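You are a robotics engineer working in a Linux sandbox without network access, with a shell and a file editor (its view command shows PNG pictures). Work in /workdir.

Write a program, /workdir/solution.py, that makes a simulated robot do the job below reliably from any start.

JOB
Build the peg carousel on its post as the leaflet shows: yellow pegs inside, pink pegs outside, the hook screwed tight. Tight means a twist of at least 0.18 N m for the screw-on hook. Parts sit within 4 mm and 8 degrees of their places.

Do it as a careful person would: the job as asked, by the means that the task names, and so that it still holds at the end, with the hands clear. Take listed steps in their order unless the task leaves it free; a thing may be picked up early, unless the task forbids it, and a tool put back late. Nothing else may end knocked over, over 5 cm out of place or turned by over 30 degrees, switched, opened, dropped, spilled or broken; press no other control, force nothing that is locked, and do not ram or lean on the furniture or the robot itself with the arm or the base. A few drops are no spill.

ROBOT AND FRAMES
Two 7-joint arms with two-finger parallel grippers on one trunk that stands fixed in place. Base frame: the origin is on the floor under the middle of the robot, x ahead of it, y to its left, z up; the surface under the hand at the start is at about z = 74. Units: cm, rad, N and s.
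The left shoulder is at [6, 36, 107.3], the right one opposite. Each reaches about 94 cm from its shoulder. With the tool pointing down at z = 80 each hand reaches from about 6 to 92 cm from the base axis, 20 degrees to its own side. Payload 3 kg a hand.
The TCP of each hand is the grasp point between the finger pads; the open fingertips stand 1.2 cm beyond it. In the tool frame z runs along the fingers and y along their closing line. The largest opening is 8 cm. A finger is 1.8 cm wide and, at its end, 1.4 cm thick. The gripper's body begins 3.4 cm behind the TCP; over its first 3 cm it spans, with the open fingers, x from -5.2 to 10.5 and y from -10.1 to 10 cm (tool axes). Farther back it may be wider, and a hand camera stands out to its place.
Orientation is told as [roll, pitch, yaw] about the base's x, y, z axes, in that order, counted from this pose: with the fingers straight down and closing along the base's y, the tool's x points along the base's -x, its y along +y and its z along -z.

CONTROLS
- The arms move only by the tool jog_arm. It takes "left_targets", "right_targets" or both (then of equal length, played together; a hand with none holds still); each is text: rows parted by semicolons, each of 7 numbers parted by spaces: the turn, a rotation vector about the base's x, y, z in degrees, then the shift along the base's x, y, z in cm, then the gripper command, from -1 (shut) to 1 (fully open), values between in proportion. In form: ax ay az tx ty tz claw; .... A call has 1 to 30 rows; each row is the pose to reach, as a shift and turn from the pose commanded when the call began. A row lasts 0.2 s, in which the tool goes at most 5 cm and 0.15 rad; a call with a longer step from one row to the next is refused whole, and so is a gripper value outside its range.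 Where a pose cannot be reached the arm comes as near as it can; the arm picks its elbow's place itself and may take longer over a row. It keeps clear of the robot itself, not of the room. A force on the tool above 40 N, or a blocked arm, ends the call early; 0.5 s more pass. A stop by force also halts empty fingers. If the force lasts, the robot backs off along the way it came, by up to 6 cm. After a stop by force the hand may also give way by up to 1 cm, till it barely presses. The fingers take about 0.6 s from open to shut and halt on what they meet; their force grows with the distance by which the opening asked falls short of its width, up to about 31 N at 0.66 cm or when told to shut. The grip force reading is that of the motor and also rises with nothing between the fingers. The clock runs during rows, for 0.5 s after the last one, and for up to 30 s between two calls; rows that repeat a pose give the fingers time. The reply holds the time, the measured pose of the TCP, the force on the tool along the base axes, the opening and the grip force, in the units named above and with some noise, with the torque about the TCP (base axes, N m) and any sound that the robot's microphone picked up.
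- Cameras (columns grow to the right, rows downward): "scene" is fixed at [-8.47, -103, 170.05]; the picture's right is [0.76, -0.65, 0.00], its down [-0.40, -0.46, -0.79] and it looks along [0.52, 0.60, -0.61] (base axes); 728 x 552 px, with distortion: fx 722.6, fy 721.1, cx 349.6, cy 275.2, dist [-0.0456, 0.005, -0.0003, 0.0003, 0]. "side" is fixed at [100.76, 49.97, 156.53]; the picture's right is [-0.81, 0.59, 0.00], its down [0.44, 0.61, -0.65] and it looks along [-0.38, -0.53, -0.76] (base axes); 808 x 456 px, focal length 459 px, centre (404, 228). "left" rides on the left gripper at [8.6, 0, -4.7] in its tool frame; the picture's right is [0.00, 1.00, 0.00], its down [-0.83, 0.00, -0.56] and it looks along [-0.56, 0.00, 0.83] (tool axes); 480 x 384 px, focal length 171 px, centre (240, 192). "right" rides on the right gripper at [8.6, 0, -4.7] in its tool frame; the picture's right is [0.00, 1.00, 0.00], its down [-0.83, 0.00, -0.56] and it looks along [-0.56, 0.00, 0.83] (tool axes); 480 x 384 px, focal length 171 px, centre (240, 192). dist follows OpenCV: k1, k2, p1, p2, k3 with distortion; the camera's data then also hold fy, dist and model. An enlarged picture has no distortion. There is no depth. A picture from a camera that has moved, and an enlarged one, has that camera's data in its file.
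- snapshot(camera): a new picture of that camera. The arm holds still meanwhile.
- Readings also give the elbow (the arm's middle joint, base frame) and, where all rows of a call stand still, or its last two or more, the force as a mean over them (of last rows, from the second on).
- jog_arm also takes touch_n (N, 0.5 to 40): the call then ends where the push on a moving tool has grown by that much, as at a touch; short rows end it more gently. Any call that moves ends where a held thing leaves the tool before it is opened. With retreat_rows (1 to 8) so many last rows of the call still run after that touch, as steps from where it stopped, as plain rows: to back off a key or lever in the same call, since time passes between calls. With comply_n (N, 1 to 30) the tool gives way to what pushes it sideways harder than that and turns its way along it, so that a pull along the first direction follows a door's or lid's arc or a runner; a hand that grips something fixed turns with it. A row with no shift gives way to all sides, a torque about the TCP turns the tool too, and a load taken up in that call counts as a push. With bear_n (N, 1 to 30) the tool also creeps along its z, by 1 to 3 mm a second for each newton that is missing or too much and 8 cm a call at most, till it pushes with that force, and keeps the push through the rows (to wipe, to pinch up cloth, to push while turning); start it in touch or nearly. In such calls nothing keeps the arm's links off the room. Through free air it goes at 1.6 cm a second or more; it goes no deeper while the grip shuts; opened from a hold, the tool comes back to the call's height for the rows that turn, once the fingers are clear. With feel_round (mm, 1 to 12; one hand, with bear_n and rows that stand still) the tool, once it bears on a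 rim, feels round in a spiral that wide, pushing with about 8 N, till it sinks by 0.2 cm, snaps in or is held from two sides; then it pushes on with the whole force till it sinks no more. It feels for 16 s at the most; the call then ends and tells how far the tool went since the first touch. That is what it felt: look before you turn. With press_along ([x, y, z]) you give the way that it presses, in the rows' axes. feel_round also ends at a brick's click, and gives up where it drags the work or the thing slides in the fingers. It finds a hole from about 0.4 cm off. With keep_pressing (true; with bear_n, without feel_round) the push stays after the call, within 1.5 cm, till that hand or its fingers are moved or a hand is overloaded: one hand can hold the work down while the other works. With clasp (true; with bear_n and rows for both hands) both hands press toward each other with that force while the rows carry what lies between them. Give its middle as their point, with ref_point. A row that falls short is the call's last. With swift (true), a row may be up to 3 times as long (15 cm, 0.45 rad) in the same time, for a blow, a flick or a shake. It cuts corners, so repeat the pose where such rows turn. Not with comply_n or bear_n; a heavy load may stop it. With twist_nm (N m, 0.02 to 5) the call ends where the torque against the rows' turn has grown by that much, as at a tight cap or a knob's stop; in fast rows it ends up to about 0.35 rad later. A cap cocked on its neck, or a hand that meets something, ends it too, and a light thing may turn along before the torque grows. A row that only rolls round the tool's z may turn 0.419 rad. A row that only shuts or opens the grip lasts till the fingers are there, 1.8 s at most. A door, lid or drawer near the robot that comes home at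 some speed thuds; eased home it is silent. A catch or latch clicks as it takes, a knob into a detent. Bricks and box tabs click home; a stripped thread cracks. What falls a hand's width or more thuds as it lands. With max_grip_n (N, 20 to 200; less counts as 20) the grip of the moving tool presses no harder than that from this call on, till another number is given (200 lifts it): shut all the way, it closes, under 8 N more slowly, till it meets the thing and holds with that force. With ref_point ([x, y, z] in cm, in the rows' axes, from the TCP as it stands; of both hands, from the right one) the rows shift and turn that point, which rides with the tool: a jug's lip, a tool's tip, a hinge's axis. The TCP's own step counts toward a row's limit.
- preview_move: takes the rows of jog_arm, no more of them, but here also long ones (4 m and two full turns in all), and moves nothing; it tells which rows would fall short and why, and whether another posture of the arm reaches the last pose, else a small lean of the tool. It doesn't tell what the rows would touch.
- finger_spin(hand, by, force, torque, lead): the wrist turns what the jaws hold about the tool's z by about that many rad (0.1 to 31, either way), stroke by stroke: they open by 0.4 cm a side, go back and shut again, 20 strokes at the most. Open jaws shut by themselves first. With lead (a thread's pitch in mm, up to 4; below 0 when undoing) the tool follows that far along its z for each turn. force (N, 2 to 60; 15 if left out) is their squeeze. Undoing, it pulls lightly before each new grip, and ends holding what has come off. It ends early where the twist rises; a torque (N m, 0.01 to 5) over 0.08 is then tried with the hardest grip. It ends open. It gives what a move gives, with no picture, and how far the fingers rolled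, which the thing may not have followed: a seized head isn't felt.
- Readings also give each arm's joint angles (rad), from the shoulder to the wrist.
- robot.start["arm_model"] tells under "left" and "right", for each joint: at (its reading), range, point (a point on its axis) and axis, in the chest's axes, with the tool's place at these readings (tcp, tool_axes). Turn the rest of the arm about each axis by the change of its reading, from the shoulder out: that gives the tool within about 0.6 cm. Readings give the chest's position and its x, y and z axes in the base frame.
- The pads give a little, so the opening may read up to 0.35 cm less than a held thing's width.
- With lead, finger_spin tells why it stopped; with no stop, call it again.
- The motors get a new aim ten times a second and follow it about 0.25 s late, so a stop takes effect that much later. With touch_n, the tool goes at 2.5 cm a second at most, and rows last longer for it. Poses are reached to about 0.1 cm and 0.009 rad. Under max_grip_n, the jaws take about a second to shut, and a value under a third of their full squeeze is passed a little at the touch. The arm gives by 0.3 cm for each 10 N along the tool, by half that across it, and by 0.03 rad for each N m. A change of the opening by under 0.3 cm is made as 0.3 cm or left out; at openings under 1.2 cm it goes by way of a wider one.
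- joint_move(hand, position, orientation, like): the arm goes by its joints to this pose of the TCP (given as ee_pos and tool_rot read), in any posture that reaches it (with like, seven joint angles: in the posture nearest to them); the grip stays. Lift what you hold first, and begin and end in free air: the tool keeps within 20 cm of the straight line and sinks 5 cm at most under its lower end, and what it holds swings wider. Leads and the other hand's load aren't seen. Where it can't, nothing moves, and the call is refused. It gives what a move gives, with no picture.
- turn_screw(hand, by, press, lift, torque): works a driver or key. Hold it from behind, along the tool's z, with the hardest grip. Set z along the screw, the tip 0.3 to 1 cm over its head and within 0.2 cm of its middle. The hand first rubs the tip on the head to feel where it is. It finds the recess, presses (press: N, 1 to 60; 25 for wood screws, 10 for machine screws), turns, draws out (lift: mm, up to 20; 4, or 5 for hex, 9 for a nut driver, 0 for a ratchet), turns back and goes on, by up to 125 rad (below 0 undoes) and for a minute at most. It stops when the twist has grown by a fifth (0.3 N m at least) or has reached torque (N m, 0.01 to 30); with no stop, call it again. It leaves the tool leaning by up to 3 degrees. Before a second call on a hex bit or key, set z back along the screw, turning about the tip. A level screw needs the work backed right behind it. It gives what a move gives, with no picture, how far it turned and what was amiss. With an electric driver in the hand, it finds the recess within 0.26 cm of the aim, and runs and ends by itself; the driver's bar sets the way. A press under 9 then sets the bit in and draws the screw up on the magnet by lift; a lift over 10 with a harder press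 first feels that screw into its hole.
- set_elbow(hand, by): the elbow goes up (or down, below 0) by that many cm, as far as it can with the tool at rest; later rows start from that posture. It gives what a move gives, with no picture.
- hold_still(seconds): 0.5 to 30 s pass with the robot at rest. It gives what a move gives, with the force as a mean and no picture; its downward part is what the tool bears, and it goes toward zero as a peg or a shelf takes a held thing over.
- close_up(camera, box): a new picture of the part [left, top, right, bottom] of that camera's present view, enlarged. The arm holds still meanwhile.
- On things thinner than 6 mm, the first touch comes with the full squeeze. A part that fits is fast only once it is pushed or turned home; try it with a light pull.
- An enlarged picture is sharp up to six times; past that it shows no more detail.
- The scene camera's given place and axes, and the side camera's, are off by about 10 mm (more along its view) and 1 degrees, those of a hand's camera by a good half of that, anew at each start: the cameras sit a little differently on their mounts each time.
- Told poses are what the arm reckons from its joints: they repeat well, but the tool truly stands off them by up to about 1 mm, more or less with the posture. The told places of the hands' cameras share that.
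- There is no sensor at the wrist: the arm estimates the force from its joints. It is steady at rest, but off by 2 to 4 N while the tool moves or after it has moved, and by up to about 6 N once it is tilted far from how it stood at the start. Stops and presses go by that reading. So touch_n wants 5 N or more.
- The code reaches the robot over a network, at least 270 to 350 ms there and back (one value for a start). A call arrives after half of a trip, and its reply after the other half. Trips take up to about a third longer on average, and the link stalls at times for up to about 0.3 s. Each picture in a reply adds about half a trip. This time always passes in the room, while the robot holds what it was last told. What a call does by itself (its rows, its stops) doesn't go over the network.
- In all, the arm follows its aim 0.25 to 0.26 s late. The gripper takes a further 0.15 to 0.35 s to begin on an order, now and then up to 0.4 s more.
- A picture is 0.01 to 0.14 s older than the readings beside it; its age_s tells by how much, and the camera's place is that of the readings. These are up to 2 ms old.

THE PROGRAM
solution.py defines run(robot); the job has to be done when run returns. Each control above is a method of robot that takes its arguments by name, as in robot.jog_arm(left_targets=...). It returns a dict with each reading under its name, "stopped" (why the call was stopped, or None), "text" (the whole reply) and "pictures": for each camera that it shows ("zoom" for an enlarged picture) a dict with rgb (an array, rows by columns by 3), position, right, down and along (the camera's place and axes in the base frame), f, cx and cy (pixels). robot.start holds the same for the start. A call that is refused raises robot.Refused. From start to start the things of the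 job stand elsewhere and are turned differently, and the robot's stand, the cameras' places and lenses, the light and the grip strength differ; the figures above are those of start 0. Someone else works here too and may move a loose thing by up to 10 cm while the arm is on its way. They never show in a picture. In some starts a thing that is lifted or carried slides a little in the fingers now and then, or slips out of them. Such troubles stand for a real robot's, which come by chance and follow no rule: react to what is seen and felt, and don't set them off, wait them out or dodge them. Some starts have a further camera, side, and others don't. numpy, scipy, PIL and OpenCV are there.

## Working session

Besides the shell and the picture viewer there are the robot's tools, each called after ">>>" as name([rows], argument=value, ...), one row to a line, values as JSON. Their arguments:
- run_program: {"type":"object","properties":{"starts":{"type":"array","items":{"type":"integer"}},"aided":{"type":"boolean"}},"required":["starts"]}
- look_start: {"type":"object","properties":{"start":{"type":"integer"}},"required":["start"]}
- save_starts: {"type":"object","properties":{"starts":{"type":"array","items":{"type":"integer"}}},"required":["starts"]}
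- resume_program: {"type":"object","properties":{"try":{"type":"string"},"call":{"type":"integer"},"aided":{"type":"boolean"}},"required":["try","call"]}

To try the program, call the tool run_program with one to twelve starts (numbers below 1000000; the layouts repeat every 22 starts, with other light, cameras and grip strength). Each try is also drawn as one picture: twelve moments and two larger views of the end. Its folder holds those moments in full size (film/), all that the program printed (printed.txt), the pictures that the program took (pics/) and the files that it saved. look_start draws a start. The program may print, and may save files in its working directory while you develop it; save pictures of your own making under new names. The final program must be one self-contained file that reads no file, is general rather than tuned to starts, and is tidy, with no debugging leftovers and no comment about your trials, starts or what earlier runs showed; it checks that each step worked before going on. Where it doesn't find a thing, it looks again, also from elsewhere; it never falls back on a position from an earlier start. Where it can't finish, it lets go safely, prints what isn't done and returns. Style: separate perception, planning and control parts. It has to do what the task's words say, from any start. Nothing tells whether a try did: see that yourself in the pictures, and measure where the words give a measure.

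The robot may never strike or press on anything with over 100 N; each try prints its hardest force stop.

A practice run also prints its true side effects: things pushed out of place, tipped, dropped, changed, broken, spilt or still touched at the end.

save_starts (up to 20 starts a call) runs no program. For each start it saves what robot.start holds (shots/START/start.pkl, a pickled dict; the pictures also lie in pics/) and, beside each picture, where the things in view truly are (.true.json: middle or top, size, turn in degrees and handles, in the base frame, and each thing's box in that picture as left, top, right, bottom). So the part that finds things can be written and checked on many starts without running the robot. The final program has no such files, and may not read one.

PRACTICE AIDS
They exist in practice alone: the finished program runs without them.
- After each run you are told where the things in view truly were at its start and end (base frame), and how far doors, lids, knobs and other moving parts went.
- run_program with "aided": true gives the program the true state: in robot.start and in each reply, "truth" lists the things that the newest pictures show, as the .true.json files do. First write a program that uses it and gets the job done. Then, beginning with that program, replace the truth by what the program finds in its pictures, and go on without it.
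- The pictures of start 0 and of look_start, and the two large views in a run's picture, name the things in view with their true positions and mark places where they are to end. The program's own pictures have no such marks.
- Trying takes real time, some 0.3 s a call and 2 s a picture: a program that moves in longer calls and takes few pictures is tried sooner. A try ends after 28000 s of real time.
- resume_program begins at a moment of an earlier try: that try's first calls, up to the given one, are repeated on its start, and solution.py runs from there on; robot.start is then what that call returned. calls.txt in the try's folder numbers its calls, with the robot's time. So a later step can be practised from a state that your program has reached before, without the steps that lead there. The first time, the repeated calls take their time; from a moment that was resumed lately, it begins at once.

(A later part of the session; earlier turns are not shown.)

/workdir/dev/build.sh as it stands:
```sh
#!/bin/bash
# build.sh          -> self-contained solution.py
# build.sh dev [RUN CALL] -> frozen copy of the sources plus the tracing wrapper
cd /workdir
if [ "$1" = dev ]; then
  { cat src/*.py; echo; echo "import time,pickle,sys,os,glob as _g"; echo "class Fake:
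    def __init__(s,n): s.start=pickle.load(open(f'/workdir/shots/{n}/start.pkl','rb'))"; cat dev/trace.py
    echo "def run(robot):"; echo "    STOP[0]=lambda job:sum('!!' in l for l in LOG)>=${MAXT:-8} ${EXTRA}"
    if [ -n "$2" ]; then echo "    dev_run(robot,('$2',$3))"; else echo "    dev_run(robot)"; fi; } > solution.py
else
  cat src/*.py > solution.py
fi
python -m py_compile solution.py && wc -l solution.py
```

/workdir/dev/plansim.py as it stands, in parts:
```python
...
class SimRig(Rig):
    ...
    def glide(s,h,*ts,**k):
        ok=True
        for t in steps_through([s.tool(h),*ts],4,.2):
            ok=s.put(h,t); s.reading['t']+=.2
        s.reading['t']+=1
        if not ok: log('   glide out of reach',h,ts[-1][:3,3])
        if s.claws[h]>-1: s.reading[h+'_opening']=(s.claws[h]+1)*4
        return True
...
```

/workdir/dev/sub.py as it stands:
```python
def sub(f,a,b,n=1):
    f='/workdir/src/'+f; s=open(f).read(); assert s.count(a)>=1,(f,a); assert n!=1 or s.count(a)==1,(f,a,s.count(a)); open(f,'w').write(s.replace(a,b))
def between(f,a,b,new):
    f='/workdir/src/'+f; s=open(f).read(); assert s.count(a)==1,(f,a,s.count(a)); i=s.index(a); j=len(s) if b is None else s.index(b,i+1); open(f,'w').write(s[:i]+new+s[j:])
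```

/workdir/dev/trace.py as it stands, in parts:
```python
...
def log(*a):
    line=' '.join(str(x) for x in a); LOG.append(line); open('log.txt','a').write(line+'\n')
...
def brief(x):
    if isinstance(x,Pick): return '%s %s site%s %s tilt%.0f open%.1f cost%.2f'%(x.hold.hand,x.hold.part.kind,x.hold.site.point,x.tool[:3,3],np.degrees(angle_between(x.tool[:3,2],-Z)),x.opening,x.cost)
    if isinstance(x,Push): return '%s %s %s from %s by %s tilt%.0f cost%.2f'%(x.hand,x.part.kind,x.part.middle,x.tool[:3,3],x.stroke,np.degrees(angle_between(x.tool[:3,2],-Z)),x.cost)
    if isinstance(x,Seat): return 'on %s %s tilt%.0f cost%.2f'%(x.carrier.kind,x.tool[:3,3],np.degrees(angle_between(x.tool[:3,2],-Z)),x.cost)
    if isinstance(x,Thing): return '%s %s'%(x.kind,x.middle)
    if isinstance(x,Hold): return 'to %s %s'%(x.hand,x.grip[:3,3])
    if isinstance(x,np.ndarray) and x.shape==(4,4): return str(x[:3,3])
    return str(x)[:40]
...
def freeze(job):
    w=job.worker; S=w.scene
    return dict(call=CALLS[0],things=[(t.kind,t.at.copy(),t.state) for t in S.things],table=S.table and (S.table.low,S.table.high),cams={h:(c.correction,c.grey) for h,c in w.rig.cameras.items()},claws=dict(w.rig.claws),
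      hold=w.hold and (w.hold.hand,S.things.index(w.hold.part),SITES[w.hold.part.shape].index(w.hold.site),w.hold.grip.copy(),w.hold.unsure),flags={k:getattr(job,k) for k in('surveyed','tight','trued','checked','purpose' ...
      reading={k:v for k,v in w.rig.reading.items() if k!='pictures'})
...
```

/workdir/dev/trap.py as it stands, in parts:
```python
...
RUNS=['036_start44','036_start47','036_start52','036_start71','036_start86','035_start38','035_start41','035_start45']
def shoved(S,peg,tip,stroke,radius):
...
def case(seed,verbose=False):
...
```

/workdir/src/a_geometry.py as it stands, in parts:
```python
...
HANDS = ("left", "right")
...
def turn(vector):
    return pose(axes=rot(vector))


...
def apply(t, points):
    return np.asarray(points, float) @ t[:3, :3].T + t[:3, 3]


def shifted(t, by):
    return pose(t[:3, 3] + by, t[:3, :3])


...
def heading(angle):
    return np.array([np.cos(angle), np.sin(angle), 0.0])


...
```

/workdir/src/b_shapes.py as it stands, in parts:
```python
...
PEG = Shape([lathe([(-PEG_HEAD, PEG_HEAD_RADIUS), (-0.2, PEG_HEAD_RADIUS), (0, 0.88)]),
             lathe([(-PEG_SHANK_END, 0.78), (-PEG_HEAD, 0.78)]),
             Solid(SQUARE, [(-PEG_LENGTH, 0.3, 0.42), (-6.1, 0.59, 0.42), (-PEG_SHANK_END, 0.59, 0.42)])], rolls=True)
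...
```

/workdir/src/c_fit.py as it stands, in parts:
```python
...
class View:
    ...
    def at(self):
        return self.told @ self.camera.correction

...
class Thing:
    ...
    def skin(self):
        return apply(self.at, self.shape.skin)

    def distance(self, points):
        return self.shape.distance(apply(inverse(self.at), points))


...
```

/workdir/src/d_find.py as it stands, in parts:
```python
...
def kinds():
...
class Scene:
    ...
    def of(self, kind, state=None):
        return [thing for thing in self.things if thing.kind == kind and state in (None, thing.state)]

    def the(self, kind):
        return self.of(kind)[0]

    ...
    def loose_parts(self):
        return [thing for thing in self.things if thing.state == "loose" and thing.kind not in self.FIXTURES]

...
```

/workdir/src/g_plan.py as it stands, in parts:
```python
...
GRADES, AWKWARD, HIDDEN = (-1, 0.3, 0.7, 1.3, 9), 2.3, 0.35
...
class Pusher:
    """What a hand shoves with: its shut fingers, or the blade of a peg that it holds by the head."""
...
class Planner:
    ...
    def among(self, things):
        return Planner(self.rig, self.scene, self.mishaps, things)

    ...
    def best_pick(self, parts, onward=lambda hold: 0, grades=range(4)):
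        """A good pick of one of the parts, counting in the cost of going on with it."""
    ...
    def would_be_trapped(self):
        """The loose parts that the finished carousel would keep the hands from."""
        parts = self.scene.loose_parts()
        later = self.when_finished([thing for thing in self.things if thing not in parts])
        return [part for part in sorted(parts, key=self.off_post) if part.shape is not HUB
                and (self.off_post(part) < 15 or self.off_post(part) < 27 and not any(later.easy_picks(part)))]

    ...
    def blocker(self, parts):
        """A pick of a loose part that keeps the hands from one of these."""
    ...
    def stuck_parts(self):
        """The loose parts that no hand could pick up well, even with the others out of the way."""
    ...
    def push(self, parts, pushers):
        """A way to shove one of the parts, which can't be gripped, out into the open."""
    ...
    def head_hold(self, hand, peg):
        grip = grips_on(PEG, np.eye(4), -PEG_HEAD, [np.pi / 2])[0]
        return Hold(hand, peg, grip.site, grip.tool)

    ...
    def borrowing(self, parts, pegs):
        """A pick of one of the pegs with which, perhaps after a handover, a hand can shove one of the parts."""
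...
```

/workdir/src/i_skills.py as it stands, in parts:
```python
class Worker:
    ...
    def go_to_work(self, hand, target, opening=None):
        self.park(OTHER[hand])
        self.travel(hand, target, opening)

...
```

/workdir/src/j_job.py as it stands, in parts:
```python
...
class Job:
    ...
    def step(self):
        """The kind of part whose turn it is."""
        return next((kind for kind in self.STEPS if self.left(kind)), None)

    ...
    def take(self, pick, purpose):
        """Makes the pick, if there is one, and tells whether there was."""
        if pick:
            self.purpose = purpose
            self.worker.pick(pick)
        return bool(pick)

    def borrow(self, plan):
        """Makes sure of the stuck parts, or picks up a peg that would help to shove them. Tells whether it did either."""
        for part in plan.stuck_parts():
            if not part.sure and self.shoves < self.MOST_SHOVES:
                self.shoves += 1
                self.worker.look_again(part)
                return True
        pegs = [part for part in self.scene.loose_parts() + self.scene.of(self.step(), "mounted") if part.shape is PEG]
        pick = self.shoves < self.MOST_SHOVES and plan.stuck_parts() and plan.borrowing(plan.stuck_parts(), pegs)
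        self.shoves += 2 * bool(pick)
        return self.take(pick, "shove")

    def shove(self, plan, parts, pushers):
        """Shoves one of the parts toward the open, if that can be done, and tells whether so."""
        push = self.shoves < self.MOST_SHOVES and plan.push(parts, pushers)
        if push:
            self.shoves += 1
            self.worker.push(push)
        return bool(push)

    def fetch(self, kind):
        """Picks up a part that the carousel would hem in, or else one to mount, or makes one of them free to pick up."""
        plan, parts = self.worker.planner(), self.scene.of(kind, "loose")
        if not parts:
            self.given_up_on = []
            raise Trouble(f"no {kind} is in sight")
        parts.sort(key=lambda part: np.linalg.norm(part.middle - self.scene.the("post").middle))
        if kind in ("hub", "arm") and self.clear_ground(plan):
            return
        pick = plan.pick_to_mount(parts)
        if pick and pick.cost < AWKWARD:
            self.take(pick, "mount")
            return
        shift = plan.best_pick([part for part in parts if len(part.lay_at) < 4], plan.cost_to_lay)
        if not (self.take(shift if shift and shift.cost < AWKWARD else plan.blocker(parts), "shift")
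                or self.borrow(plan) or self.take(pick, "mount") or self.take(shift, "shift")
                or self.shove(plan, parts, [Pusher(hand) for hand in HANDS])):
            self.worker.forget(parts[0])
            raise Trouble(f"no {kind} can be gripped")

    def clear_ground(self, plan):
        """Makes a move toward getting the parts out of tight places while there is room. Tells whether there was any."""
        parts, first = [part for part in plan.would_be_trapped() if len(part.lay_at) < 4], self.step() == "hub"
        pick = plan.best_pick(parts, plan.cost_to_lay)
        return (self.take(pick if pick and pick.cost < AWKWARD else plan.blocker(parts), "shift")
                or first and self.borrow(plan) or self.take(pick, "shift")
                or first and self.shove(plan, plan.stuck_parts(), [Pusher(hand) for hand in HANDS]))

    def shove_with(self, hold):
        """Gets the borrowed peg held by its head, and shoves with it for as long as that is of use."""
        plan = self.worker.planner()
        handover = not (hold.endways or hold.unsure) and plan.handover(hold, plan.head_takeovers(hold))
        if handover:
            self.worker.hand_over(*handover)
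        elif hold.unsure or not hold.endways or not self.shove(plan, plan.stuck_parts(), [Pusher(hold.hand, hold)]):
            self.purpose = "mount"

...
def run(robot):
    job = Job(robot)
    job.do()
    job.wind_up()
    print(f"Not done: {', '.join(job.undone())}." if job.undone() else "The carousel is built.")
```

```bash
cd /workdir && cat > /tmp/e.py <<'EOF'
exec(open('/workdir/dev/sub.py').read())
between('j_job.py','        pegs = [part for part in self.scene.loose_parts() + self.scene.of(self.step(), "mounted")','    def shove(self','''        hanging = [part for part in self.scene.of(self.step(), "mounted") if part.shape is PEG]
        pegs = [part for part in self.scene.loose_parts() if part.shape is PEG] + hanging
        stuck = plan.stuck_parts() if self.shoves < self.MOST_SHOVES else []
        pick = stuck and (plan.borrowing(stuck, pegs) or plan.unhanging(stuck, hanging))
        self.shoves += 2 * bool(pick)
        return self.take(pick, "shove")

''')
sub('j_job.py','''        if kind in ("hub", "arm") and self.clear_ground(plan):''','''        if self.clear_ground(plan):''')
between('j_job.py','''        parts, first = [part for part in plan.would_be_trapped()''','    def shove_with','''        parts = [part for part in plan.would_be_trapped() if len(part.lay_at) < 4]
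        if not parts and self.step() != "hub":
            return False
        pick, purpose = plan.best_pick(parts, plan.cost_to_lay), "mount" if "peg" in self.step() else "shift"
        return (pick and pick.cost < AWKWARD and self.take(pick, purpose) or self.take(plan.blocker(parts), "shift")
                or self.borrow(plan) or self.take(pick, purpose)
                or self.shove(plan, plan.stuck_parts(), [Pusher(hand) for hand in HANDS]))

''')
sub('j_job.py','''[Pusher(hold.hand, hold)]):
            self.purpose = "mount"''','''[Pusher(hold.hand, hold)]):
            self.purpose = "shift" if plan.would_be_trapped() else "mount"''')
open('/workdir/src/g_plan.py','a').write('''
    def unhanging(self, parts, pegs):
        """A pick of the nearest of the hanging pegs, if without these one of the parts could be gripped or shoved."""
        bare = self.among([thing for thing in self.things if thing not in pegs])
        for part in parts if pegs else ():
            if bare.best_pick([part]) or bare.push([part], [Pusher(hand, self.head_hold(hand, pegs[0])) for hand in HANDS]):
                return self.best_pick([min(pegs, key=lambda peg: np.linalg.norm(peg.middle - part.middle))])
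        return None
''')
EOF
python3 /tmp/e.py && cat dev/why.py | head -70; cat dev/plansim.py
```

```text
import sys; _a=sys.argv; sys.argv=['x']
exec(open('/workdir/dev/plansim.py').read().split("if __name__")[0]); sys.argv=_a
def begun(n):
    job=Job(Fake(n)); d=pickle.load(open(f'/workdir/data/state_{n}.pkl','rb')); thaw(job,d); job.worker.rig.reading=d['reading']; return job
def nearest(job,p): return min(job.scene.things,key=lambda t:np.linalg.norm(t.middle[:2]-p))
def why(job,part,plan=None):
    plan=plan or job.worker.planner(); g=plan.grips(part,True); tools=np.array([x.tool for x in g])
    for h in HANDS:
        room=plan.room(h,part); q,c=plan.chains[h].best_postures(tools); ik=np.isfinite(c); arm=room.for_arm(plan.chains[h],q)>.7
        st=np.isfinite(plan.strain(h,tools,Z*7,room)); b=room.for_body(tools)
        print(h,len(g),'ik',ik.sum(),'ik+arm',(ik&arm).sum(),'strain',st.sum(),'body',(b>.45).sum(),'ik+body',(ik&(b>.45)).sum(),'all',(st&(b>.45)).sum(),'best body with ik %.2f'%b[ik].max(initial=-9),'min strain with body %.2f'%c[b>.45].min(initial=99))
    print([len(plan.graded_picks(part,k)) for k in range(4)])
def hard(job):
    """parts that no hand could pick with only the fixtures (and the carousel) about"""
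    S=job.scene; parts=S.loose_parts(); plan=job.worker.planner(); bare=plan.among([t for t in S.things if t not in parts]); out=[]
    for p in parts:
        b=bare.best_pick([p])
        if b is None or b.cost>2.2: out.append((p,b))
    return out
if __name__=='__main__':
    for n in map(int,sys.argv[1:]):
        job=begun(n); rack=job.scene.the('rack')
        for p,b in hard(job): print(n,p.kind,p.middle.round(1),p.at[:3,2 if p.shape.rolls else 0].round(2),'rack gap %.1f'%rack.distance(p.skin()).min(),'leaflet gap %.1f'%job.scene.the('leaflet').distance(p.skin()).min(),'reach %.0f'%min(np.linalg.norm((p.middle-c.points[0])[:2]) for c in job.worker.rig.chains.values()),b and brief(b)[-24:],flush=True)
import os; os.environ["OMP_NUM_THREADS"]=os.environ["OPENBLAS_NUM_THREADS"]="1"
# offline dry run of the planning: things teleport, no pictures
exec(open('/workdir/dev/x.py').read()); exec(open('/workdir/dev/trace.py').read())
os.chdir('/tmp')
VERB='-v' in sys.argv
def log(*a):
    LOG.append(' '.join(str(x) for x in a))
    if VERB: print(*a,flush=True)
Job.next_move=_nm; sighting=lambda *a:(0,0)
class SimRig(Rig):
    def put(s,h,T,q=None):
        ch=s.chains[h]; q,ok=ch.solve(T,s.joints(h) if q is None else q,12,.1)
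        s.reading[h+'_ee_pos']=T[:3,3]; s.reading[h+'_tool_rot']=Rotation.from_matrix(T[:3,:3]@FINGERS_DOWN).as_euler('xyz'); s.reading[h+'_joint angles']=q[0]; return ok[0]
    def follow(s,h,route):
        path,qs=route.path,route.postures; w=s.worker
        if not route.plain: log('   swings',h,qs[0].round(1),qs[-1].round(1))
        if w.holds(h) and not w.planner().keeps_over_table(path): log('   offtable',w.scene.table.margin(path[:,:3,3]).min())
        if w.holds(h): log('   carry top %.0f'%path[:,2,3].max())
        s.put(h,path[-1],qs[-1]); s.reading['t']+=1+.15*len(path)
        if s.claws[h]>-1: s.reading[h+'_opening']=(s.claws[h]+1)*4
        return True
    def glide(s,h,*ts,**k):
        ok=True
        for t in steps_through([s.tool(h),*ts],4,.2):
            ok=s.put(h,t); s.reading['t']+=.2
        s.reading['t']+=1
        if not ok: log('   glide out of reach',h,ts[-1][:3,3])
        if s.claws[h]>-1: s.reading[h+'_opening']=(s.claws[h]+1)*4
        return True
    def set_opening(s,h,o): s.claws[h]=s.claw_for(o); s.reading[h+'_opening']=o
    def shut(s,h): s.claws[h]=-1; s.reading[h+'_opening']=s.width-.1; return s.width-.1
    def view(s,*a): return None
    def jog(s,*a,**k): pass
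    def call(s,*a,**k): pass
def limited(job):
    f=job.next_move
    def g():
        pickle.dump(freeze(job),open('/tmp/end_%d.pkl'%job.n,'wb')); open('/tmp/plan_%d.txt'%job.n,'w').write('\n'.join(LOG))
        if job.scene.of('hub','mounted') and sum(' put_down ' in l for l in LOG[-12:])>=6: raise Trouble('loop')
        f()
    return g
def dry(n,d=None,tweak=None,until=None):
    LOG.clear(); job=Job(Fake(n)); job.n=n; d=d or pickle.load(open(f'/tmp/end_{n}.pkl' if '-c' in sys.argv else f'/workdir/data/state_{n}.pkl','rb')); thaw(job,d); w=job.worker; w.rig.__class__=SimRig; w.rig.worker=w; w.rig.reading=dict(d['reading']); w.rig.reading['stopped']=None
    w.look_at=lambda h,p:setattr(p,'sure',True); w.scene.see_in_hand=lambda *a:True; w.scene.refit=lambda *a:True; w.scene.review=lambda *a:None; w.search=lambda:None; w.stroke=lambda *a,**k:None
    op,oh=w.pick,w.hand_over
    def pick(p): w.rig.width=p.hold.site.width; op(p)
    def ho(o,at): w.rig.width=o.site.width; oh(o,at)
    def screw(): h=w.reach_for_hook(); w.rig.glide(h,shifted(w.rig.tool(h),Z*6)); w.scene.the('hook').at[2,3]-=.8
    def cm(part,carrier,place,view): goal=carrier.at@place; part.state='mounted'; part.at=spun(goal,part.at) if part.shape.rolls else goal
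    def push(p): log('#0 push',brief(p)); w.go_to_work(p.hand,shifted(p.tool,p.way)); w.rig.glide(p.hand,p.tool,shifted(p.tool,p.stroke),shifted(p.tool,p.stroke+p.way)); p.part.at=shifted(p.part.at,p.stroke-unit(p.stroke))
    w.true_up=lambda:None; w.push=push; w.pick,w.hand_over,w.screw_hook,w.check_mounted=pick,ho,screw,cm
    w.scene.see_carrier=lambda *a:None
    if tweak: tweak(job)
    if until: job.undone=lambda:[] if until(job) else ['goal']; job.wind_up=lambda:None
    job.MOST_TROUBLES=3; job.MOST_MOVES=60
    if '-t' in sys.argv: job.MOST_TROUBLES=1; job.wind_up=lambda:None
    job.next_move=limited(job); t0=time.time()
    import io,contextlib; o=io.StringIO()
    with contextlib.redirect_stdout(sys.stdout if VERB else o): job.do(); job.wind_up()
    c=lambda k:sum(' %s '%k in l for l in LOG)
    print(n,'undone',job.undone()[:3],'picks',c('pick'),'downs',c('put_down'),'overs',c('hand_over'),'pushes',c('push'),'unreach',c('glide'),'swings',c('swings'),'off',c('offtable'),'real %.0f'%(time.time()-t0),sorted(set(o.getvalue().replace('Trying again: ','').split('\n'))-{''}),flush=True)
    open('/tmp/plan_%d.txt'%n,'w').write('\n'.join(LOG)); pickle.dump(freeze(job),open('/tmp/end_%d.pkl'%n,'wb'))
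    return job
def ended(n):
    job=Job(Fake(n)); d=pickle.load(open('/tmp/end_%d.pkl'%n,'rb')); thaw(job,d); job.worker.rig.reading=d['reading']; return job
if __name__=='__main__':
    for n in [int(a) for a in sys.argv[1:] if a.isdigit()]: job=dry(n)
```

```bash
cd /workdir && cat > dev/trap2.py <<'EOF'
# whole-job dry run with a pink peg under the carousel
import sys; A2=sys.argv[1:]; sys.argv=['x']
exec(open('/workdir/dev/trap.py').read().split("def case(")[0])
def flow(seed):
    rng=np.random.default_rng(abs(seed)); run=RUNS[seed%len(RUNS)]
    if seed<0: run='036_start57'; job=at(run,1419)
    else:
        job=at(run); S=job.scene; post=S.the('post').middle
        peg=S.of('pink peg')[rng.integers(6)]; peg.state='loose'
        while True:
            r,b=np.sqrt(rng.uniform(5**2,19**2)),rng.uniform(-np.pi,np.pi)
            peg.at=turn(Z*rng.uniform(0,6.28))@kinds()['pink peg'].usual[0]; peg.at=shifted(peg.at,(post+r*heading(b)-peg.middle)*(1,1,0))
            if min(t.distance(peg.skin()).min() for t in S.things if t is not peg)>0.1: break
    job.checked=False
    def tweak(j):
        w=j.worker
        def push(p):
            log('#0 push',brief(p)); w.go_to_work(p.hand,shifted(p.tool,p.way)); w.rig.glide(p.hand,p.tool,shifted(p.tool,p.stroke),shifted(p.tool,p.stroke+p.way))
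            pu=Pusher(p.hand,w.hold); w.mishaps.append((p.hand,p.tool)); shoved(j.scene,p.part,apply(p.tool,pu.tip),p.stroke,pu.radius)
        w.push=push; w.look_again=lambda p,*a:setattr(p,'sure',True)
    print('seed',seed,end=' '); dry(int(run.split('start')[1])%22,freeze(job),tweak)
    print('    ',' '.join(l.split()[3 if l.split()[1][0]=='t' else 1][:5] for l in LOG if l.startswith('#')),flush=True)
for s in A2: flow(int(s))
EOF
export OMP_NUM_THREADS=1; (timeout 570 python3 dev/trap2.py -1 3 9 38 > /tmp/a.txt 2>&1 & timeout 570 python3 dev/trap2.py 10 5 29 17 > /tmp/b.txt 2>&1; wait); cut -c1-420 /tmp/a.txt /tmp/b.txt
```

```text
seed -1 13 undone [] picks 3 downs 1 overs 1 pushes 9 unreach 0 swings 0 off 0 real 49 []
     pick push push push push push push push push push mount pick put_d pick hand_ mount
seed 3 5 undone [] picks 7 downs 3 overs 3 pushes 2 unreach 0 swings 0 off 0 real 104 []
     pick put_d pick put_d pick push push hand_ put_d pick hand_ mount pick hand_ mount pick mount pick mount
seed 9 3 undone ['1 x pink peg to mount', 'the last check'] picks 4 downs 2 overs 0 pushes 1 unreach 0 swings 0 off 0 real 96 ['no pink peg can be gripped.', 'no pink peg is in sight.']
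     pick put_d pick push put_d pick mount pick mount
seed 38 19 undone ['1 x pink peg to mount', 'the last check'] picks 0 downs 0 overs 0 pushes 0 unreach 0 swings 0 off 0 real 20 ['no pink peg can be gripped.', 'no pink peg is in sight.']
     
seed 10 8 undone [] picks 3 downs 1 overs 2 pushes 1 unreach 0 swings 1 off 0 real 37 []
     pick push put_d pick hand_ hand_ mount pick mount
seed 5 16 undone [] picks 5 downs 2 overs 2 pushes 5 unreach 0 swings 0 off 0 real 70 []
     pick push push push put_d pick push push put_d pick hand_ hand_ mount pick mount pick mount
seed 29 16 undone [] picks 9 downs 4 overs 3 pushes 9 unreach 0 swings 0 off 0 real 137 []
     pick push put_d pick hand_ put_d pick push push push push push push push put_d pick push put_d pick hand_ mount pick mount pick hand_ mount pick mount pick mount
seed 17 3 undone ['1 x pink peg to mount', 'the last check'] picks 0 downs 0 overs 0 pushes 0 unreach 0 swings 0 off 0 real 17 ['no pink peg can be gripped.', 'no pink peg is in sight.']
     
```

```bash
cd /workdir && MAXT=30 dev/build.sh dev && cp -r src backup/src_l && python3 -c "import pyflakes" ; python3 -c "import black"; python3 -c "import pycodestyle"; awk 'length>120' src/*.py | wc -l
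```

```text
3356 solution.py
70
Traceback (most recent call last):
  File "<string>", line 1, in <module>
    import pyflakes
ModuleNotFoundError: No module named 'pyflakes'
Traceback (most recent call last):
  File "<string>", line 1, in <module>
    import black
ModuleNotFoundError: No module named 'black'
Traceback (most recent call last):
  File "<string>", line 1, in <module>
    import pycodestyle
ModuleNotFoundError: No module named 'pycodestyle'
```

>>> run_program(starts=[79,81,100,102,104,106,108])

```text
start 79: the program ran to its end; ended at 2664 s after 1304 calls; force stops 0; side effects: none; picture: runs/037_start79/film.png
truly, at the start (base frame, cm): carousel hub middle [50.8, 28.8, 77.7], turned 131.0 degrees; carousel arm middle [47.9, -20.1, 75.4], turned -75.0 degrees; carousel arm middle [61.9, -19.5, 75.4], turned -55.0 degrees; carousel arm middle [74.7, -25.1, 75.4], turned 122.0 degrees; carousel arm middle [58.3, -31.3, 75.4], turned 10.0 degrees; carousel arm middle [48.7, -3.4, 75.4], turned 158.0 degrees; carousel arm middle [49.3, 10.3, 75.4], turned 26.0 degrees; swivel peg middle [65.8, 43.4, 74.8], turned 150.0 degrees; swivel peg middle [64.4, 15.6, 74.8], turned 32.0 degrees; swivel peg middle [61.2, 5.1, 75.1], turned -102.0 degrees; swivel peg middle [75.7, 9.0, 74.8], turned -73.0 degrees; swivel peg middle [76.3, -5.8, 74.8], turned -144.0 degrees; swivel peg middle [85.3, 31.0, 74.8], turned -79.0 degrees; swivel peg middle [77.5, 3.2, 74.8], turned -72.0 degrees; swivel peg middle [73.4, 17.0, 74.8], turned 151.0 degrees; swivel peg middle [69.0, 8.2, 74.8], turned 20.0 degrees
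truly, at the end (base frame, cm): carousel hub middle [63.0, 0.0, 86.2], turned 90.0 degrees; carousel arm middle [63.0, -9.3, 86.9], turned -90.0 degrees; carousel arm middle [63.0, 9.2, 86.9], turned 90.0 degrees; carousel arm middle [71.0, 4.6, 86.9], turned 30.0 degrees; carousel arm middle [55.0, -4.7, 86.9], turned -149.0 degrees; carousel arm middle [55.0, 4.6, 86.9], turned 150.0 degrees; carousel arm middle [71.0, -4.7, 86.9], turned -30.0 degrees; swivel peg middle [70.5, 4.3, 84.5], turned -28.0 degrees; swivel peg middle [63.1, 8.7, 84.5], turned 39.0 degrees; swivel peg middle [70.5, -4.6, 84.5], turned 14.0 degrees; swivel peg middle [55.4, -4.4, 84.5], turned -31.0 degrees; swivel peg middle [63.0, -8.7, 84.5], turned -44.0 degrees; swivel peg middle [55.5, 4.4, 84.5], turned -152.0 degrees; swivel peg middle [63.0, -14.2, 84.5], turned 162.0 degrees; swivel peg middle [50.7, -7.3, 84.5], turned 158.0 degrees; swivel peg middle [75.3, 7.1, 84.5], turned 16.0 degrees
Trying again: the yellow peg can't be gripped as planned.
Trying again: the pink peg doesn't go on.
undone [] real 2325 s

start 81: the program ran to its end; ended at 2468 s after 1235 calls; force stops 0; side effects: none; picture: runs/037_start81/film.png
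truly, at the start (base frame, cm): carousel hub middle [31.5, -6.5, 77.7], turned 24.0 degrees; carousel arm middle [30.6, -42.9, 75.4], turned -86.0 degrees; carousel arm middle [62.5, -60.3, 75.4], turned -135.0 degrees; carousel arm middle [37.9, -66.6, 75.4], turned 159.0 degrees; carousel arm middle [47.8, -56.0, 75.4], turned -39.0 degrees; carousel arm middle [53.5, -76.5, 75.4], turned 165.0 degrees; carousel arm middle [34.4, -22.7, 75.4], turned -117.0 degrees; swivel peg middle [49.9, -18.1, 74.8], turned 95.0 degrees; swivel peg middle [68.2, -12.1, 74.9], turned 70.0 degrees; swivel peg middle [58.5, 14.9, 74.8], turned 44.0 degrees; swivel peg middle [61.5, 1.9, 74.8], turned 2.0 degrees; swivel peg middle [56.7, -14.1, 74.8], turned -146.0 degrees; swivel peg middle [57.6, -22.5, 74.8], turned -75.0 degrees; swivel peg middle [50.2, -28.9, 74.9], turned -167.0 degrees; swivel peg middle [59.6, -3.7, 74.8], turned -2.0 degrees; swivel peg middle [60.8, -19.3, 74.8], turned 87.0 degrees
truly, at the end (base frame, cm): carousel hub middle [43.0, -30.0, 86.2], turned 29.0 degrees; carousel arm middle [43.1, -39.2, 86.9], turned -89.0 degrees; carousel arm middle [50.9, -34.7, 86.9], turned -31.0 degrees; carousel arm middle [43.0, -20.8, 86.9], turned 91.0 degrees; carousel arm middle [51.0, -25.4, 86.9], turned 30.0 degrees; carousel arm middle [35.1, -25.3, 86.9], turned 150.0 degrees; carousel arm middle [35.0, -34.6, 86.9], turned -150.0 degrees; swivel peg middle [50.5, -25.7, 84.5], turned 165.0 degrees; swivel peg middle [42.9, -21.3, 84.5], turned -56.0 degrees; swivel peg middle [35.6, -25.6, 84.5], turned -157.0 degrees; swivel peg middle [35.4, -34.4, 84.5], turned -105.0 degrees; swivel peg middle [50.4, -34.6, 84.5], turned -137.0 degrees;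 swivel peg middle [43.1, -38.6, 84.5], turned 46.0 degrees; swivel peg middle [42.8, -15.9, 84.5], turned 106.0 degrees; swivel peg middle [30.8, -22.9, 84.5], turned 37.0 degrees; swivel peg middle [43.3, -44.2, 84.5], turned 17.0 degrees
Trying again: the hook can't be made out in the right hand.
Trying again: the pink peg can't be gripped as planned.
Trying again: the pink peg doesn't go on.
undone [] real 2240 s

start 100: the program ran to its end; ended at 2670 s after 1362 calls; force stops 0; side effects: none; picture: runs/037_start100/film.png
truly, at the start (base frame, cm): carousel hub middle [52.6, -10.5, 77.7], turned -62.0 degrees; carousel arm middle [42.8, -60.0, 75.4], turned -63.0 degrees; carousel arm middle [51.3, -45.2, 75.4], turned -179.0 degrees; carousel arm middle [56.8, -33.0, 75.4], turned 8.0 degrees; carousel arm middle [77.8, -58.5, 75.4], turned 95.0 degrees; carousel arm middle [64.2, -46.6, 75.4], turned -62.0 degrees; carousel arm middle [41.1, -27.0, 75.4], turned 97.0 degrees; swivel peg middle [56.8, -20.3, 75.7], turned -65.0 degrees; swivel peg middle [70.6, -23.9, 74.8], turned -59.0 degrees; swivel peg middle [39.8, 2.4, 74.8], turned -55.0 degrees; swivel peg middle [67.2, -5.2, 74.8], turned 63.0 degrees; swivel peg middle [71.2, 5.0, 78.4], turned 14.0 degrees; swivel peg middle [75.9, -26.2, 74.8], turned -100.0 degrees; swivel peg middle [42.7, -1.4, 74.8], turned 141.0 degrees; swivel peg middle [69.8, 17.8, 74.8], turned -176.0 degrees; swivel peg middle [63.7, -24.1, 74.8], turned 176.0 degrees
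truly, at the end (base frame, cm): carousel hub middle [58.0, -25.0, 86.2], turned -91.0 degrees; carousel arm middle [65.9, -29.7, 86.9], turned -30.0 degrees; carousel arm middle [66.0, -20.5, 86.9], turned 30.0 degrees; carousel arm middle [58.0, -15.8, 86.9], turned 90.0 degrees; carousel arm middle [50.0, -20.3, 86.9], turned 150.0 degrees; carousel arm middle [49.9, -29.5, 86.9], turned -150.0 degrees; carousel arm middle [57.9, -34.2, 86.9], turned -90.0 degrees; swivel peg middle [58.0, -16.3, 84.6], turned 123.0 degrees; swivel peg middle [58.0, -33.7, 84.5], turned -44.0 degrees; swivel peg middle [65.4, -29.5, 84.6], turned -122.0 degrees; swivel peg middle [50.5, -29.3, 84.6], turned -44.0 degrees; swivel peg middle [65.6, -20.8, 84.5], turned 62.0 degrees; swivel peg middle [50.5, -20.6, 84.5], turned -74.0 degrees; swivel peg middle [58.0, -10.8, 84.6], turned -174.0 degrees; swivel peg middle [70.5, -18.0, 84.6], turned 30.0 degrees; swivel peg middle [45.7, -32.0, 84.6], turned 105.0 degrees
Trying again: the arm isn't in the right hand.
Trying again: the pink peg isn't in the right hand.
Trying again: the pink peg isn't in the right hand.
Trying again: the left hand didn't get hold of the arm.
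undone [] real 2441 s

start 102: the program ran to its end; ended at 2334 s after 1155 calls; force stops 0; side effects: none; picture: runs/037_start102/film.png
truly, at the start (base frame, cm): carousel hub middle [36.8, 4.1, 77.7], turned 176.0 degrees; carousel arm middle [41.7, -38.0, 75.4], turned 114.0 degrees; carousel arm middle [59.8, -33.3, 75.4], turned -99.0 degrees; carousel arm middle [42.6, -52.2, 75.4], turned -26.0 degrees; carousel arm middle [71.1, -18.6, 75.4], turned -83.0 degrees; carousel arm middle [68.4, -34.4, 75.4], turned -94.0 degrees; carousel arm middle [38.0, -27.5, 75.4], turned -6.0 degrees; swivel peg middle [45.4, 9.5, 74.8], turned -6.0 degrees; swivel peg middle [71.3, 13.7, 74.8], turned 37.0 degrees; swivel peg middle [58.3, 18.6, 74.8], turned -104.0 degrees; swivel peg middle [37.8, 14.0, 74.8], turned -32.0 degrees; swivel peg middle [58.6, -11.5, 74.8], turned -49.0 degrees; swivel peg middle [50.4, 20.5, 74.8], turned 173.0 degrees; swivel peg middle [52.0, -12.7, 75.1], turned -133.0 degrees; swivel peg middle [62.7, -1.6, 74.8], turned 75.0 degrees; swivel peg middle [49.8, -7.1, 74.8], turned 67.0 degrees
truly, at the end (base frame, cm): carousel hub middle [53.0, -20.0, 86.2], turned 151.0 degrees; carousel arm middle [52.9, -10.8, 86.9], turned 90.0 degrees; carousel arm middle [45.0, -15.4, 86.9], turned 150.0 degrees; carousel arm middle [61.0, -24.6, 86.9], turned -30.0 degrees; carousel arm middle [53.1, -29.3, 86.9], turned -89.0 degrees; carousel arm middle [60.9, -15.4, 86.9], turned 30.0 degrees; carousel arm middle [45.0, -24.7, 86.9], turned -150.0 degrees; swivel peg middle [53.0, -11.3, 84.5], turned -58.0 degrees; swivel peg middle [60.4, -24.4, 84.5], turned 91.0 degrees; swivel peg middle [53.1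, -28.8, 84.5], turned 34.0 degrees; swivel peg middle [60.4, -15.6, 84.5], turned 165.0 degrees; swivel peg middle [45.4, -24.5, 84.5], turned 149.0 degrees; swivel peg middle [45.4, -15.8, 84.5], turned -165.0 degrees; swivel peg middle [40.7, -13.0, 84.5], turned -146.0 degrees; swivel peg middle [53.3, -34.3, 84.5], turned -48.0 degrees; swivel peg middle [65.2, -27.1, 84.5], turned -75.0 degrees
undone [] real 2107 s

start 104: the program ran to its end; ended at 3074 s after 1523 calls; force stops 0; side effects: none; picture: runs/037_start104/film.png
truly, at the start (base frame, cm): carousel hub middle [43.1, 31.9, 77.7], turned -11.0 degrees; carousel arm middle [72.9, -35.6, 75.4], turned 78.0 degrees; carousel arm middle [47.4, -25.6, 75.4], turned -104.0 degrees; carousel arm middle [70.4, -4.7, 75.4], turned 0.0 degrees; carousel arm middle [66.6, -49.0, 75.4], turned -86.0 degrees; carousel arm middle [65.9, -16.0, 75.4], turned -94.0 degrees; carousel arm middle [60.8, 3.7, 75.4], turned -45.0 degrees; swivel peg middle [39.5, 2.2, 74.8], turned -72.0 degrees; swivel peg middle [72.6, 14.7, 74.8], turned -90.0 degrees; swivel peg middle [75.9, 21.9, 74.8], turned -16.0 degrees; swivel peg middle [72.2, 3.4, 74.8], turned -134.0 degrees; swivel peg middle [54.3, 39.9, 74.8], turned 23.0 degrees; swivel peg middle [55.1, -7.2, 75.9], turned -178.0 degrees; swivel peg middle [58.3, 12.1, 74.8], turned 167.0 degrees; swivel peg middle [58.9, 34.0, 74.8], turned 80.0 degrees; swivel peg middle [38.8, 11.2, 74.8], turned -133.0 degrees
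truly, at the end (base frame, cm): carousel hub middle [58.0, -5.0, 86.2], turned -89.0 degrees; carousel arm middle [58.0, 4.2, 86.9], turned 90.0 degrees; carousel arm middle [58.1, -14.2, 86.9], turned -90.0 degrees; carousel arm middle [50.1, -9.7, 86.9], turned -150.0 degrees; carousel arm middle [50.0, -0.3, 86.9], turned 149.0 degrees; carousel arm middle [66.0, -9.6, 86.9], turned -30.0 degrees; carousel arm middle [66.0, -0.4, 86.9], turned 30.0 degrees; swivel peg middle [65.5, -0.6, 84.5], turned -55.0 degrees; swivel peg middle [58.1, 3.7, 84.5], turned -170.0 degrees; swivel peg middle [50.6, -0.5, 84.5], turned 84.0 degrees; swivel peg middle [50.5, -9.5, 84.5], turned -51.0 degrees; swivel peg middle [65.7, -9.4, 84.5], turned -165.0 degrees; swivel peg middle [58.1, -13.7, 84.5], turned 10.0 degrees; swivel peg middle [58.0, -19.2, 84.5], turned -177.0 degrees; swivel peg middle [45.9, 2.3, 84.5], turned 16.0 degrees; swivel peg middle [70.2, -12.2, 84.5], turned -24.0 degrees
Trying again: the pink peg isn't in the left hand.
Trying again: the yellow peg isn't in the left hand.
Trying again: the hub isn't in the right hand.
Trying again: the arm isn't in the right hand.
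Trying again: the yellow peg isn't in the right hand.
undone [] real 2598 s

start 106: the program ran to its end; ended at 1050 s after 526 calls; force stops 0; side effects: none; picture: runs/037_start106/film.png
truly, at the start (base frame, cm): carousel hub middle [50.5, 9.5, 77.7], turned -134.0 degrees; carousel arm middle [48.8, -29.6, 75.4], turned 175.0 degrees; carousel arm middle [78.0, -18.2, 75.4], turned 175.0 degrees; carousel arm middle [50.3, -16.6, 75.4], turned 11.0 degrees; carousel arm middle [65.6, -29.1, 75.4], turned -23.0 degrees; carousel arm middle [69.3, -47.7, 75.4], turned -9.0 degrees; carousel arm middle [53.7, -5.5, 75.4], turned -159.0 degrees; swivel peg middle [72.2, 5.3, 74.8], turned 156.0 degrees; swivel peg middle [73.0, 1.8, 74.8], turned 108.0 degrees; swivel peg middle [57.4, 24.2, 74.8], turned -22.0 degrees; swivel peg middle [79.3, 17.5, 74.8], turned 11.0 degrees; swivel peg middle [73.5, -8.9, 74.8], turned -49.0 degrees; swivel peg middle [42.6, -5.1, 74.9], turned -132.0 degrees; swivel peg middle [67.3, 4.6, 74.8], turned 129.0 degrees; swivel peg middle [84.7, 16.2, 74.8], turned -118.0 degrees; swivel peg middle [80.6, 30.7, 74.8], turned -163.0 degrees
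truly, at the end (base frame, cm): carousel hub middle [63.0, -10.0, 86.2], turned -150.0 degrees; carousel arm middle [71.0, -5.3, 86.8], turned 30.0 degrees; carousel arm middle [55.0, -14.6, 86.8], turned -150.0 degrees; carousel arm middle [63.0, -0.7, 86.8], turned 90.0 degrees; carousel arm middle [62.9, -18.4, 80.8], turned -91.0 degrees; carousel arm middle [71.0, -14.6, 86.8], turned -30.0 degrees; carousel arm middle [55.0, -5.3, 86.8], turned 150.0 degrees; swivel peg middle [70.6, 41.2, 74.8], turned -147.0 degrees; swivel peg middle [60.5, 38.8, 74.8], turned -180.0 degrees; swivel peg middle [57.4, 24.2, 74.8], turned -22.0 degrees; swivel peg middle [78.7, 36.4, 74.8], turned 3.0 degrees; swivel peg middle [48.1, 24.1, 74.8], turned -120.0 degrees; swivel peg middle [43.0, 19.2, 74.9], turned -90.0 degrees; swivel peg middle [60.7, 46.7, 74.8], turned -91.0 degrees; swivel peg middle [84.7, 16.2, 74.8], turned -118.0 degrees; swivel peg middle [80.6, 32.7, 74.8], turned 180.0 degrees
Trying again: the arm isn't seen in its place.
Trying again: the arm isn't where it was.
Trying again: the arm isn't where it was.
Trying again: the arm isn't where it was.
Trying again: the arm isn't where it was.
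Trying again: the arm isn't where it was.
Trying again: the arm isn't where it was.
Trying again: the arm isn't where it was.
Trying again: the arm isn't where it was.
Trying again: the arm isn't where it was.
Trying again: the arm isn't where it was.
Trying again: the arm isn't where it was.
Trying again: the arm isn't where it was.
Trying again: the arm isn't where it was.
Trying again: the arm isn't where it was.
undone ['1 x arm to mount', '1 x hook to mount'] real 993 s

start 108: the program ran to its end; ended at 3065 s after 1511 calls; force stops 0; side effects: none; picture: runs/037_start108/film.png
truly, at the start (base frame, cm): carousel hub middle [28.1, 21.5, 77.7], turned 90.0 degrees; carousel arm middle [29.3, -14.0, 75.4], turned 101.0 degrees; carousel arm middle [50.4, -4.2, 75.4], turned -79.0 degrees; carousel arm middle [53.5, -19.5, 75.4], turned 67.0 degrees; carousel arm middle [42.4, -32.8, 75.4], turned -128.0 degrees; carousel arm middle [62.2, 10.3, 75.4], turned 91.0 degrees; carousel arm middle [36.8, -5.6, 75.4], turned -86.0 degrees; swivel peg middle [39.6, 50.2, 74.8], turned -86.0 degrees; swivel peg middle [48.0, 28.0, 74.8], turned 170.0 degrees; swivel peg middle [43.7, 29.3, 74.8], turned -70.0 degrees; swivel peg middle [31.9, 41.9, 74.8], turned 141.0 degrees; swivel peg middle [42.0, 21.2, 74.8], turned 44.0 degrees; swivel peg middle [64.2, 28.2, 74.8], turned -152.0 degrees; swivel peg middle [56.3, 28.9, 74.8], turned -135.0 degrees; swivel peg middle [57.4, 24.1, 74.8], turned -80.0 degrees; swivel peg middle [57.7, 50.5, 74.9], turned -85.0 degrees
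truly, at the end (base frame, cm): carousel hub middle [43.0, 10.0, 86.2], turned 28.0 degrees; carousel arm middle [42.9, 0.8, 86.9], turned -90.0 degrees; carousel arm middle [35.0, 14.7, 86.9], turned 151.0 degrees; carousel arm middle [43.0, 19.2, 86.9], turned 90.0 degrees; carousel arm middle [35.0, 5.4, 86.9], turned -149.0 degrees; carousel arm middle [51.1, 14.6, 86.9], turned 30.0 degrees; carousel arm middle [51.0, 5.3, 86.9], turned -30.0 degrees; swivel peg middle [43.0, 18.7, 84.5], turned -58.0 degrees; swivel peg middle [35.4, 5.7, 84.5], turned -33.0 degrees; swivel peg middle [35.6, 14.4, 84.5], turned -74.0 degrees; swivel peg middle [50.5, 5.6, 84.5], turned -122.0 degrees; swivel peg middle [50.5, 14.4, 84.5], turned -19.0 degrees; swivel peg middle [42.9, 1.1, 84.5], turned -44.0 degrees; swivel peg middle [30.8, 2.8, 84.5], turned 129.0 degrees; swivel peg middle [42.9, -4.3, 84.5], turned -43.0 degrees; swivel peg middle [30.6, 17.1, 84.5], turned -76.0 degrees
Trying again: the yellow peg can't be gripped as planned.
Trying again: the right hand fell short on its way.
Trying again: the yellow peg isn't in the right hand.
Trying again: the pink peg isn't in the right hand.
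Trying again: the pink peg isn't in the right hand.
Trying again: the pink peg isn't in the left hand.
Trying again: the right hand fell short on its way.
undone [] real 2814 s
```

```bash
cd /workdir; grep -n "isn't seen in its place" -B28 -A22 runs/037_start106/log.txt | cut -c1-210 | head -90
```

```text
154-      elbow right 1.7 [32.0, -40.0, 127.0] [-0.0, 0.7, -0.3, 1.8, 0.3, 0.7, 1.1]
155-      #370 identify arm True agree 0.99 at [ 68.07 -59.29  75.37] axis [ 0. -0.  1.] moved [-0.04  0.03  0.09]
156-      shut 2.67 force 23.0 [0.8 0.  0.5]
157-      #375 see_in_hand arm agree 0.98 moved [ 0.04 -0.02 -0.18] tilt 0.7 turn 0.7
158-#375 t706 r709 mount on hub [ 56.49 -13.66  87.09] tilt1 cost0.19
159-      #379 see_in_hand arm agree 1.00 moved [ 0.05  0.01 -0.07] tilt 0.0 turn 0.0
160-      #379 refit hub agree 0.94 moved [0.07 0.04 0.01] tilt 0.3 turn 0.3
161-      #381 see_in_hand arm agree 1.00 moved [-0.02 -0.    0.01] tilt 0.0 turn 0.1
162-      #381 refit hub agree 0.95 moved [-0.04 -0.02 -0.  ] tilt 0.2 turn 0.2
163-      #384 see_in_hand arm agree 0.91 moved [0.04 0.   0.08] tilt 0.5 turn 0.5
164-      #388 refit arm agree 0.91 moved [-0.04 -0.03 -0.05] tilt 2.4 turn 2.4
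165-#388 t730 r733 pick right arm site(4, 0, 0.6) [ 60.52 -67.45  75.52] tilt15 open4.5 cost0.22
166-      #392 identify arm True agree 0.99 at [ 60.53 -69.21  75.38] axis [-0. -0.  1.] moved [-0.   -0.02  0.03]
167-      shut 2.67 force 23.2 [-0.1 -0.3  1.4]
168-      #397 see_in_hand arm agree 0.98 moved [ 0.05 -0.04 -0.01] tilt 0.3 turn 0.5
169-#397 t750 r743 mount on hub [ 63.01 -17.37  87.23] tilt13 cost0.40
170-      #400 see_in_hand arm agree 0.99 moved [-0.03  0.07 -0.02] tilt 0.3 turn 0.3
171-      #400 refit hub agree 0.88 moved [-0.05 -0.17 -0.  ] tilt 0.2 turn 0.5
172-      #402 see_in_hand arm agree 0.96 moved [ 0.02 -0.04  0.03] tilt 0.1 turn 0.1
173-      #402 refit hub agree 0.93 moved [ 0.03  0.01 -0.  ] tilt 0.3 turn 4.7
174-      #404 see_in_hand arm agree 0.98 moved [-0.01 -0.04 -0.08] tilt 0.1 turn 0.1
175-      #404 refit hub agree 0.89 moved [ 0.01 -0.01 -0.01] tilt 0.1 turn 0.2
176-      #407 see_in_hand arm agree 0.35 moved [-0.06  0.1   1.48] tilt 24.7 turn 24.7
177-      #411 refit arm agree 0.13 moved [-0.47 -0.35 -0.11] tilt 0.7 turn 2.0
178-      #411 refit arm agree 0.13 moved [-0.38 -0.41 -0.08] tilt 0.6 turn 1.5
179-      #414 refit arm agree 0.17 moved [-0.09 -0.35  0.14] tilt 0.6 turn 3.9
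180-      #414 refit arm agree 0.16 moved [ 0.03 -0.37  0.15] tilt 1.5 turn 4.5
181-#414 t777 r766 press_home arm [ 63.94 -19.34  87.07] [ 63.33 -13.62  85.52]
182:   !! the arm isn't seen in its place
183-#414 t777 r766 search
184-#417 t781 r773 look_again arm [ 60.89 -14.1   75.4 ]
185-      #421 identify arm False agree 0.09 at [ 60.89 -14.1   75.4 ] axis [ 0. -0.  1.] moved [0. 0. 0.]
186-   !! the arm isn't where it was
187-#422 t788 r783 search
188-#425 t798 r791 look_again arm [ 60.91 -14.3   75.4 ]
189-      elbow right 2.7 [-7.0, -26.0, 136.0] [-0.8, -0.8, -0.3, 2.6, -0.2, 1.3, -0.4]
190-      #438 identify arm False agree 0.10 at [ 60.91 -14.3   75.4 ] axis [0. 0. 1.] moved [0. 0. 0.]
191-      #439 refit arm agree 0.27 moved [-0.11 -0.09 -0.06] tilt 1.0 turn 1.9
192-      #439 refit arm agree 0.27 moved [-0.11 -0.09 -0.06] tilt 1.0 turn 1.9
193-   !! the arm isn't where it was
194-#439 t825 r812 look_again arm [ 65.66 -13.89  75.35]
195-      elbow left 7.8 [-8.0, 27.0, 135.0] [-0.7, -0.8, -0.3, 2.6, -0.2, 1.3, -0.3]
196-      #447 identify arm False agree 0.06 at [ 65.66 -13.89  75.35] axis [-0.9   0.44  0.  ] moved [0. 0. 0.]
197-   !! the arm isn't where it was
198-#448 t850 r832 look_again arm [ 61.23 -14.    75.35]
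199-      #452 identify arm False agree 0.13 at [ 61.23 -14.    75.35] axis [0.96 0.27 0.  ] moved [0. 0. 0.]
200-   !! the arm isn't where it was
201-#453 t865 r845 look_again arm [ 67.5  -10.25  75.4 ]
202-      #457 identify arm False agree 0.02 at [ 67.5  -10.25  75.4 ] axis [0. 0. 1.] moved [0. 0. 0.]
203-   !! the arm isn't where it was
204-#458 t876 r854 search
```

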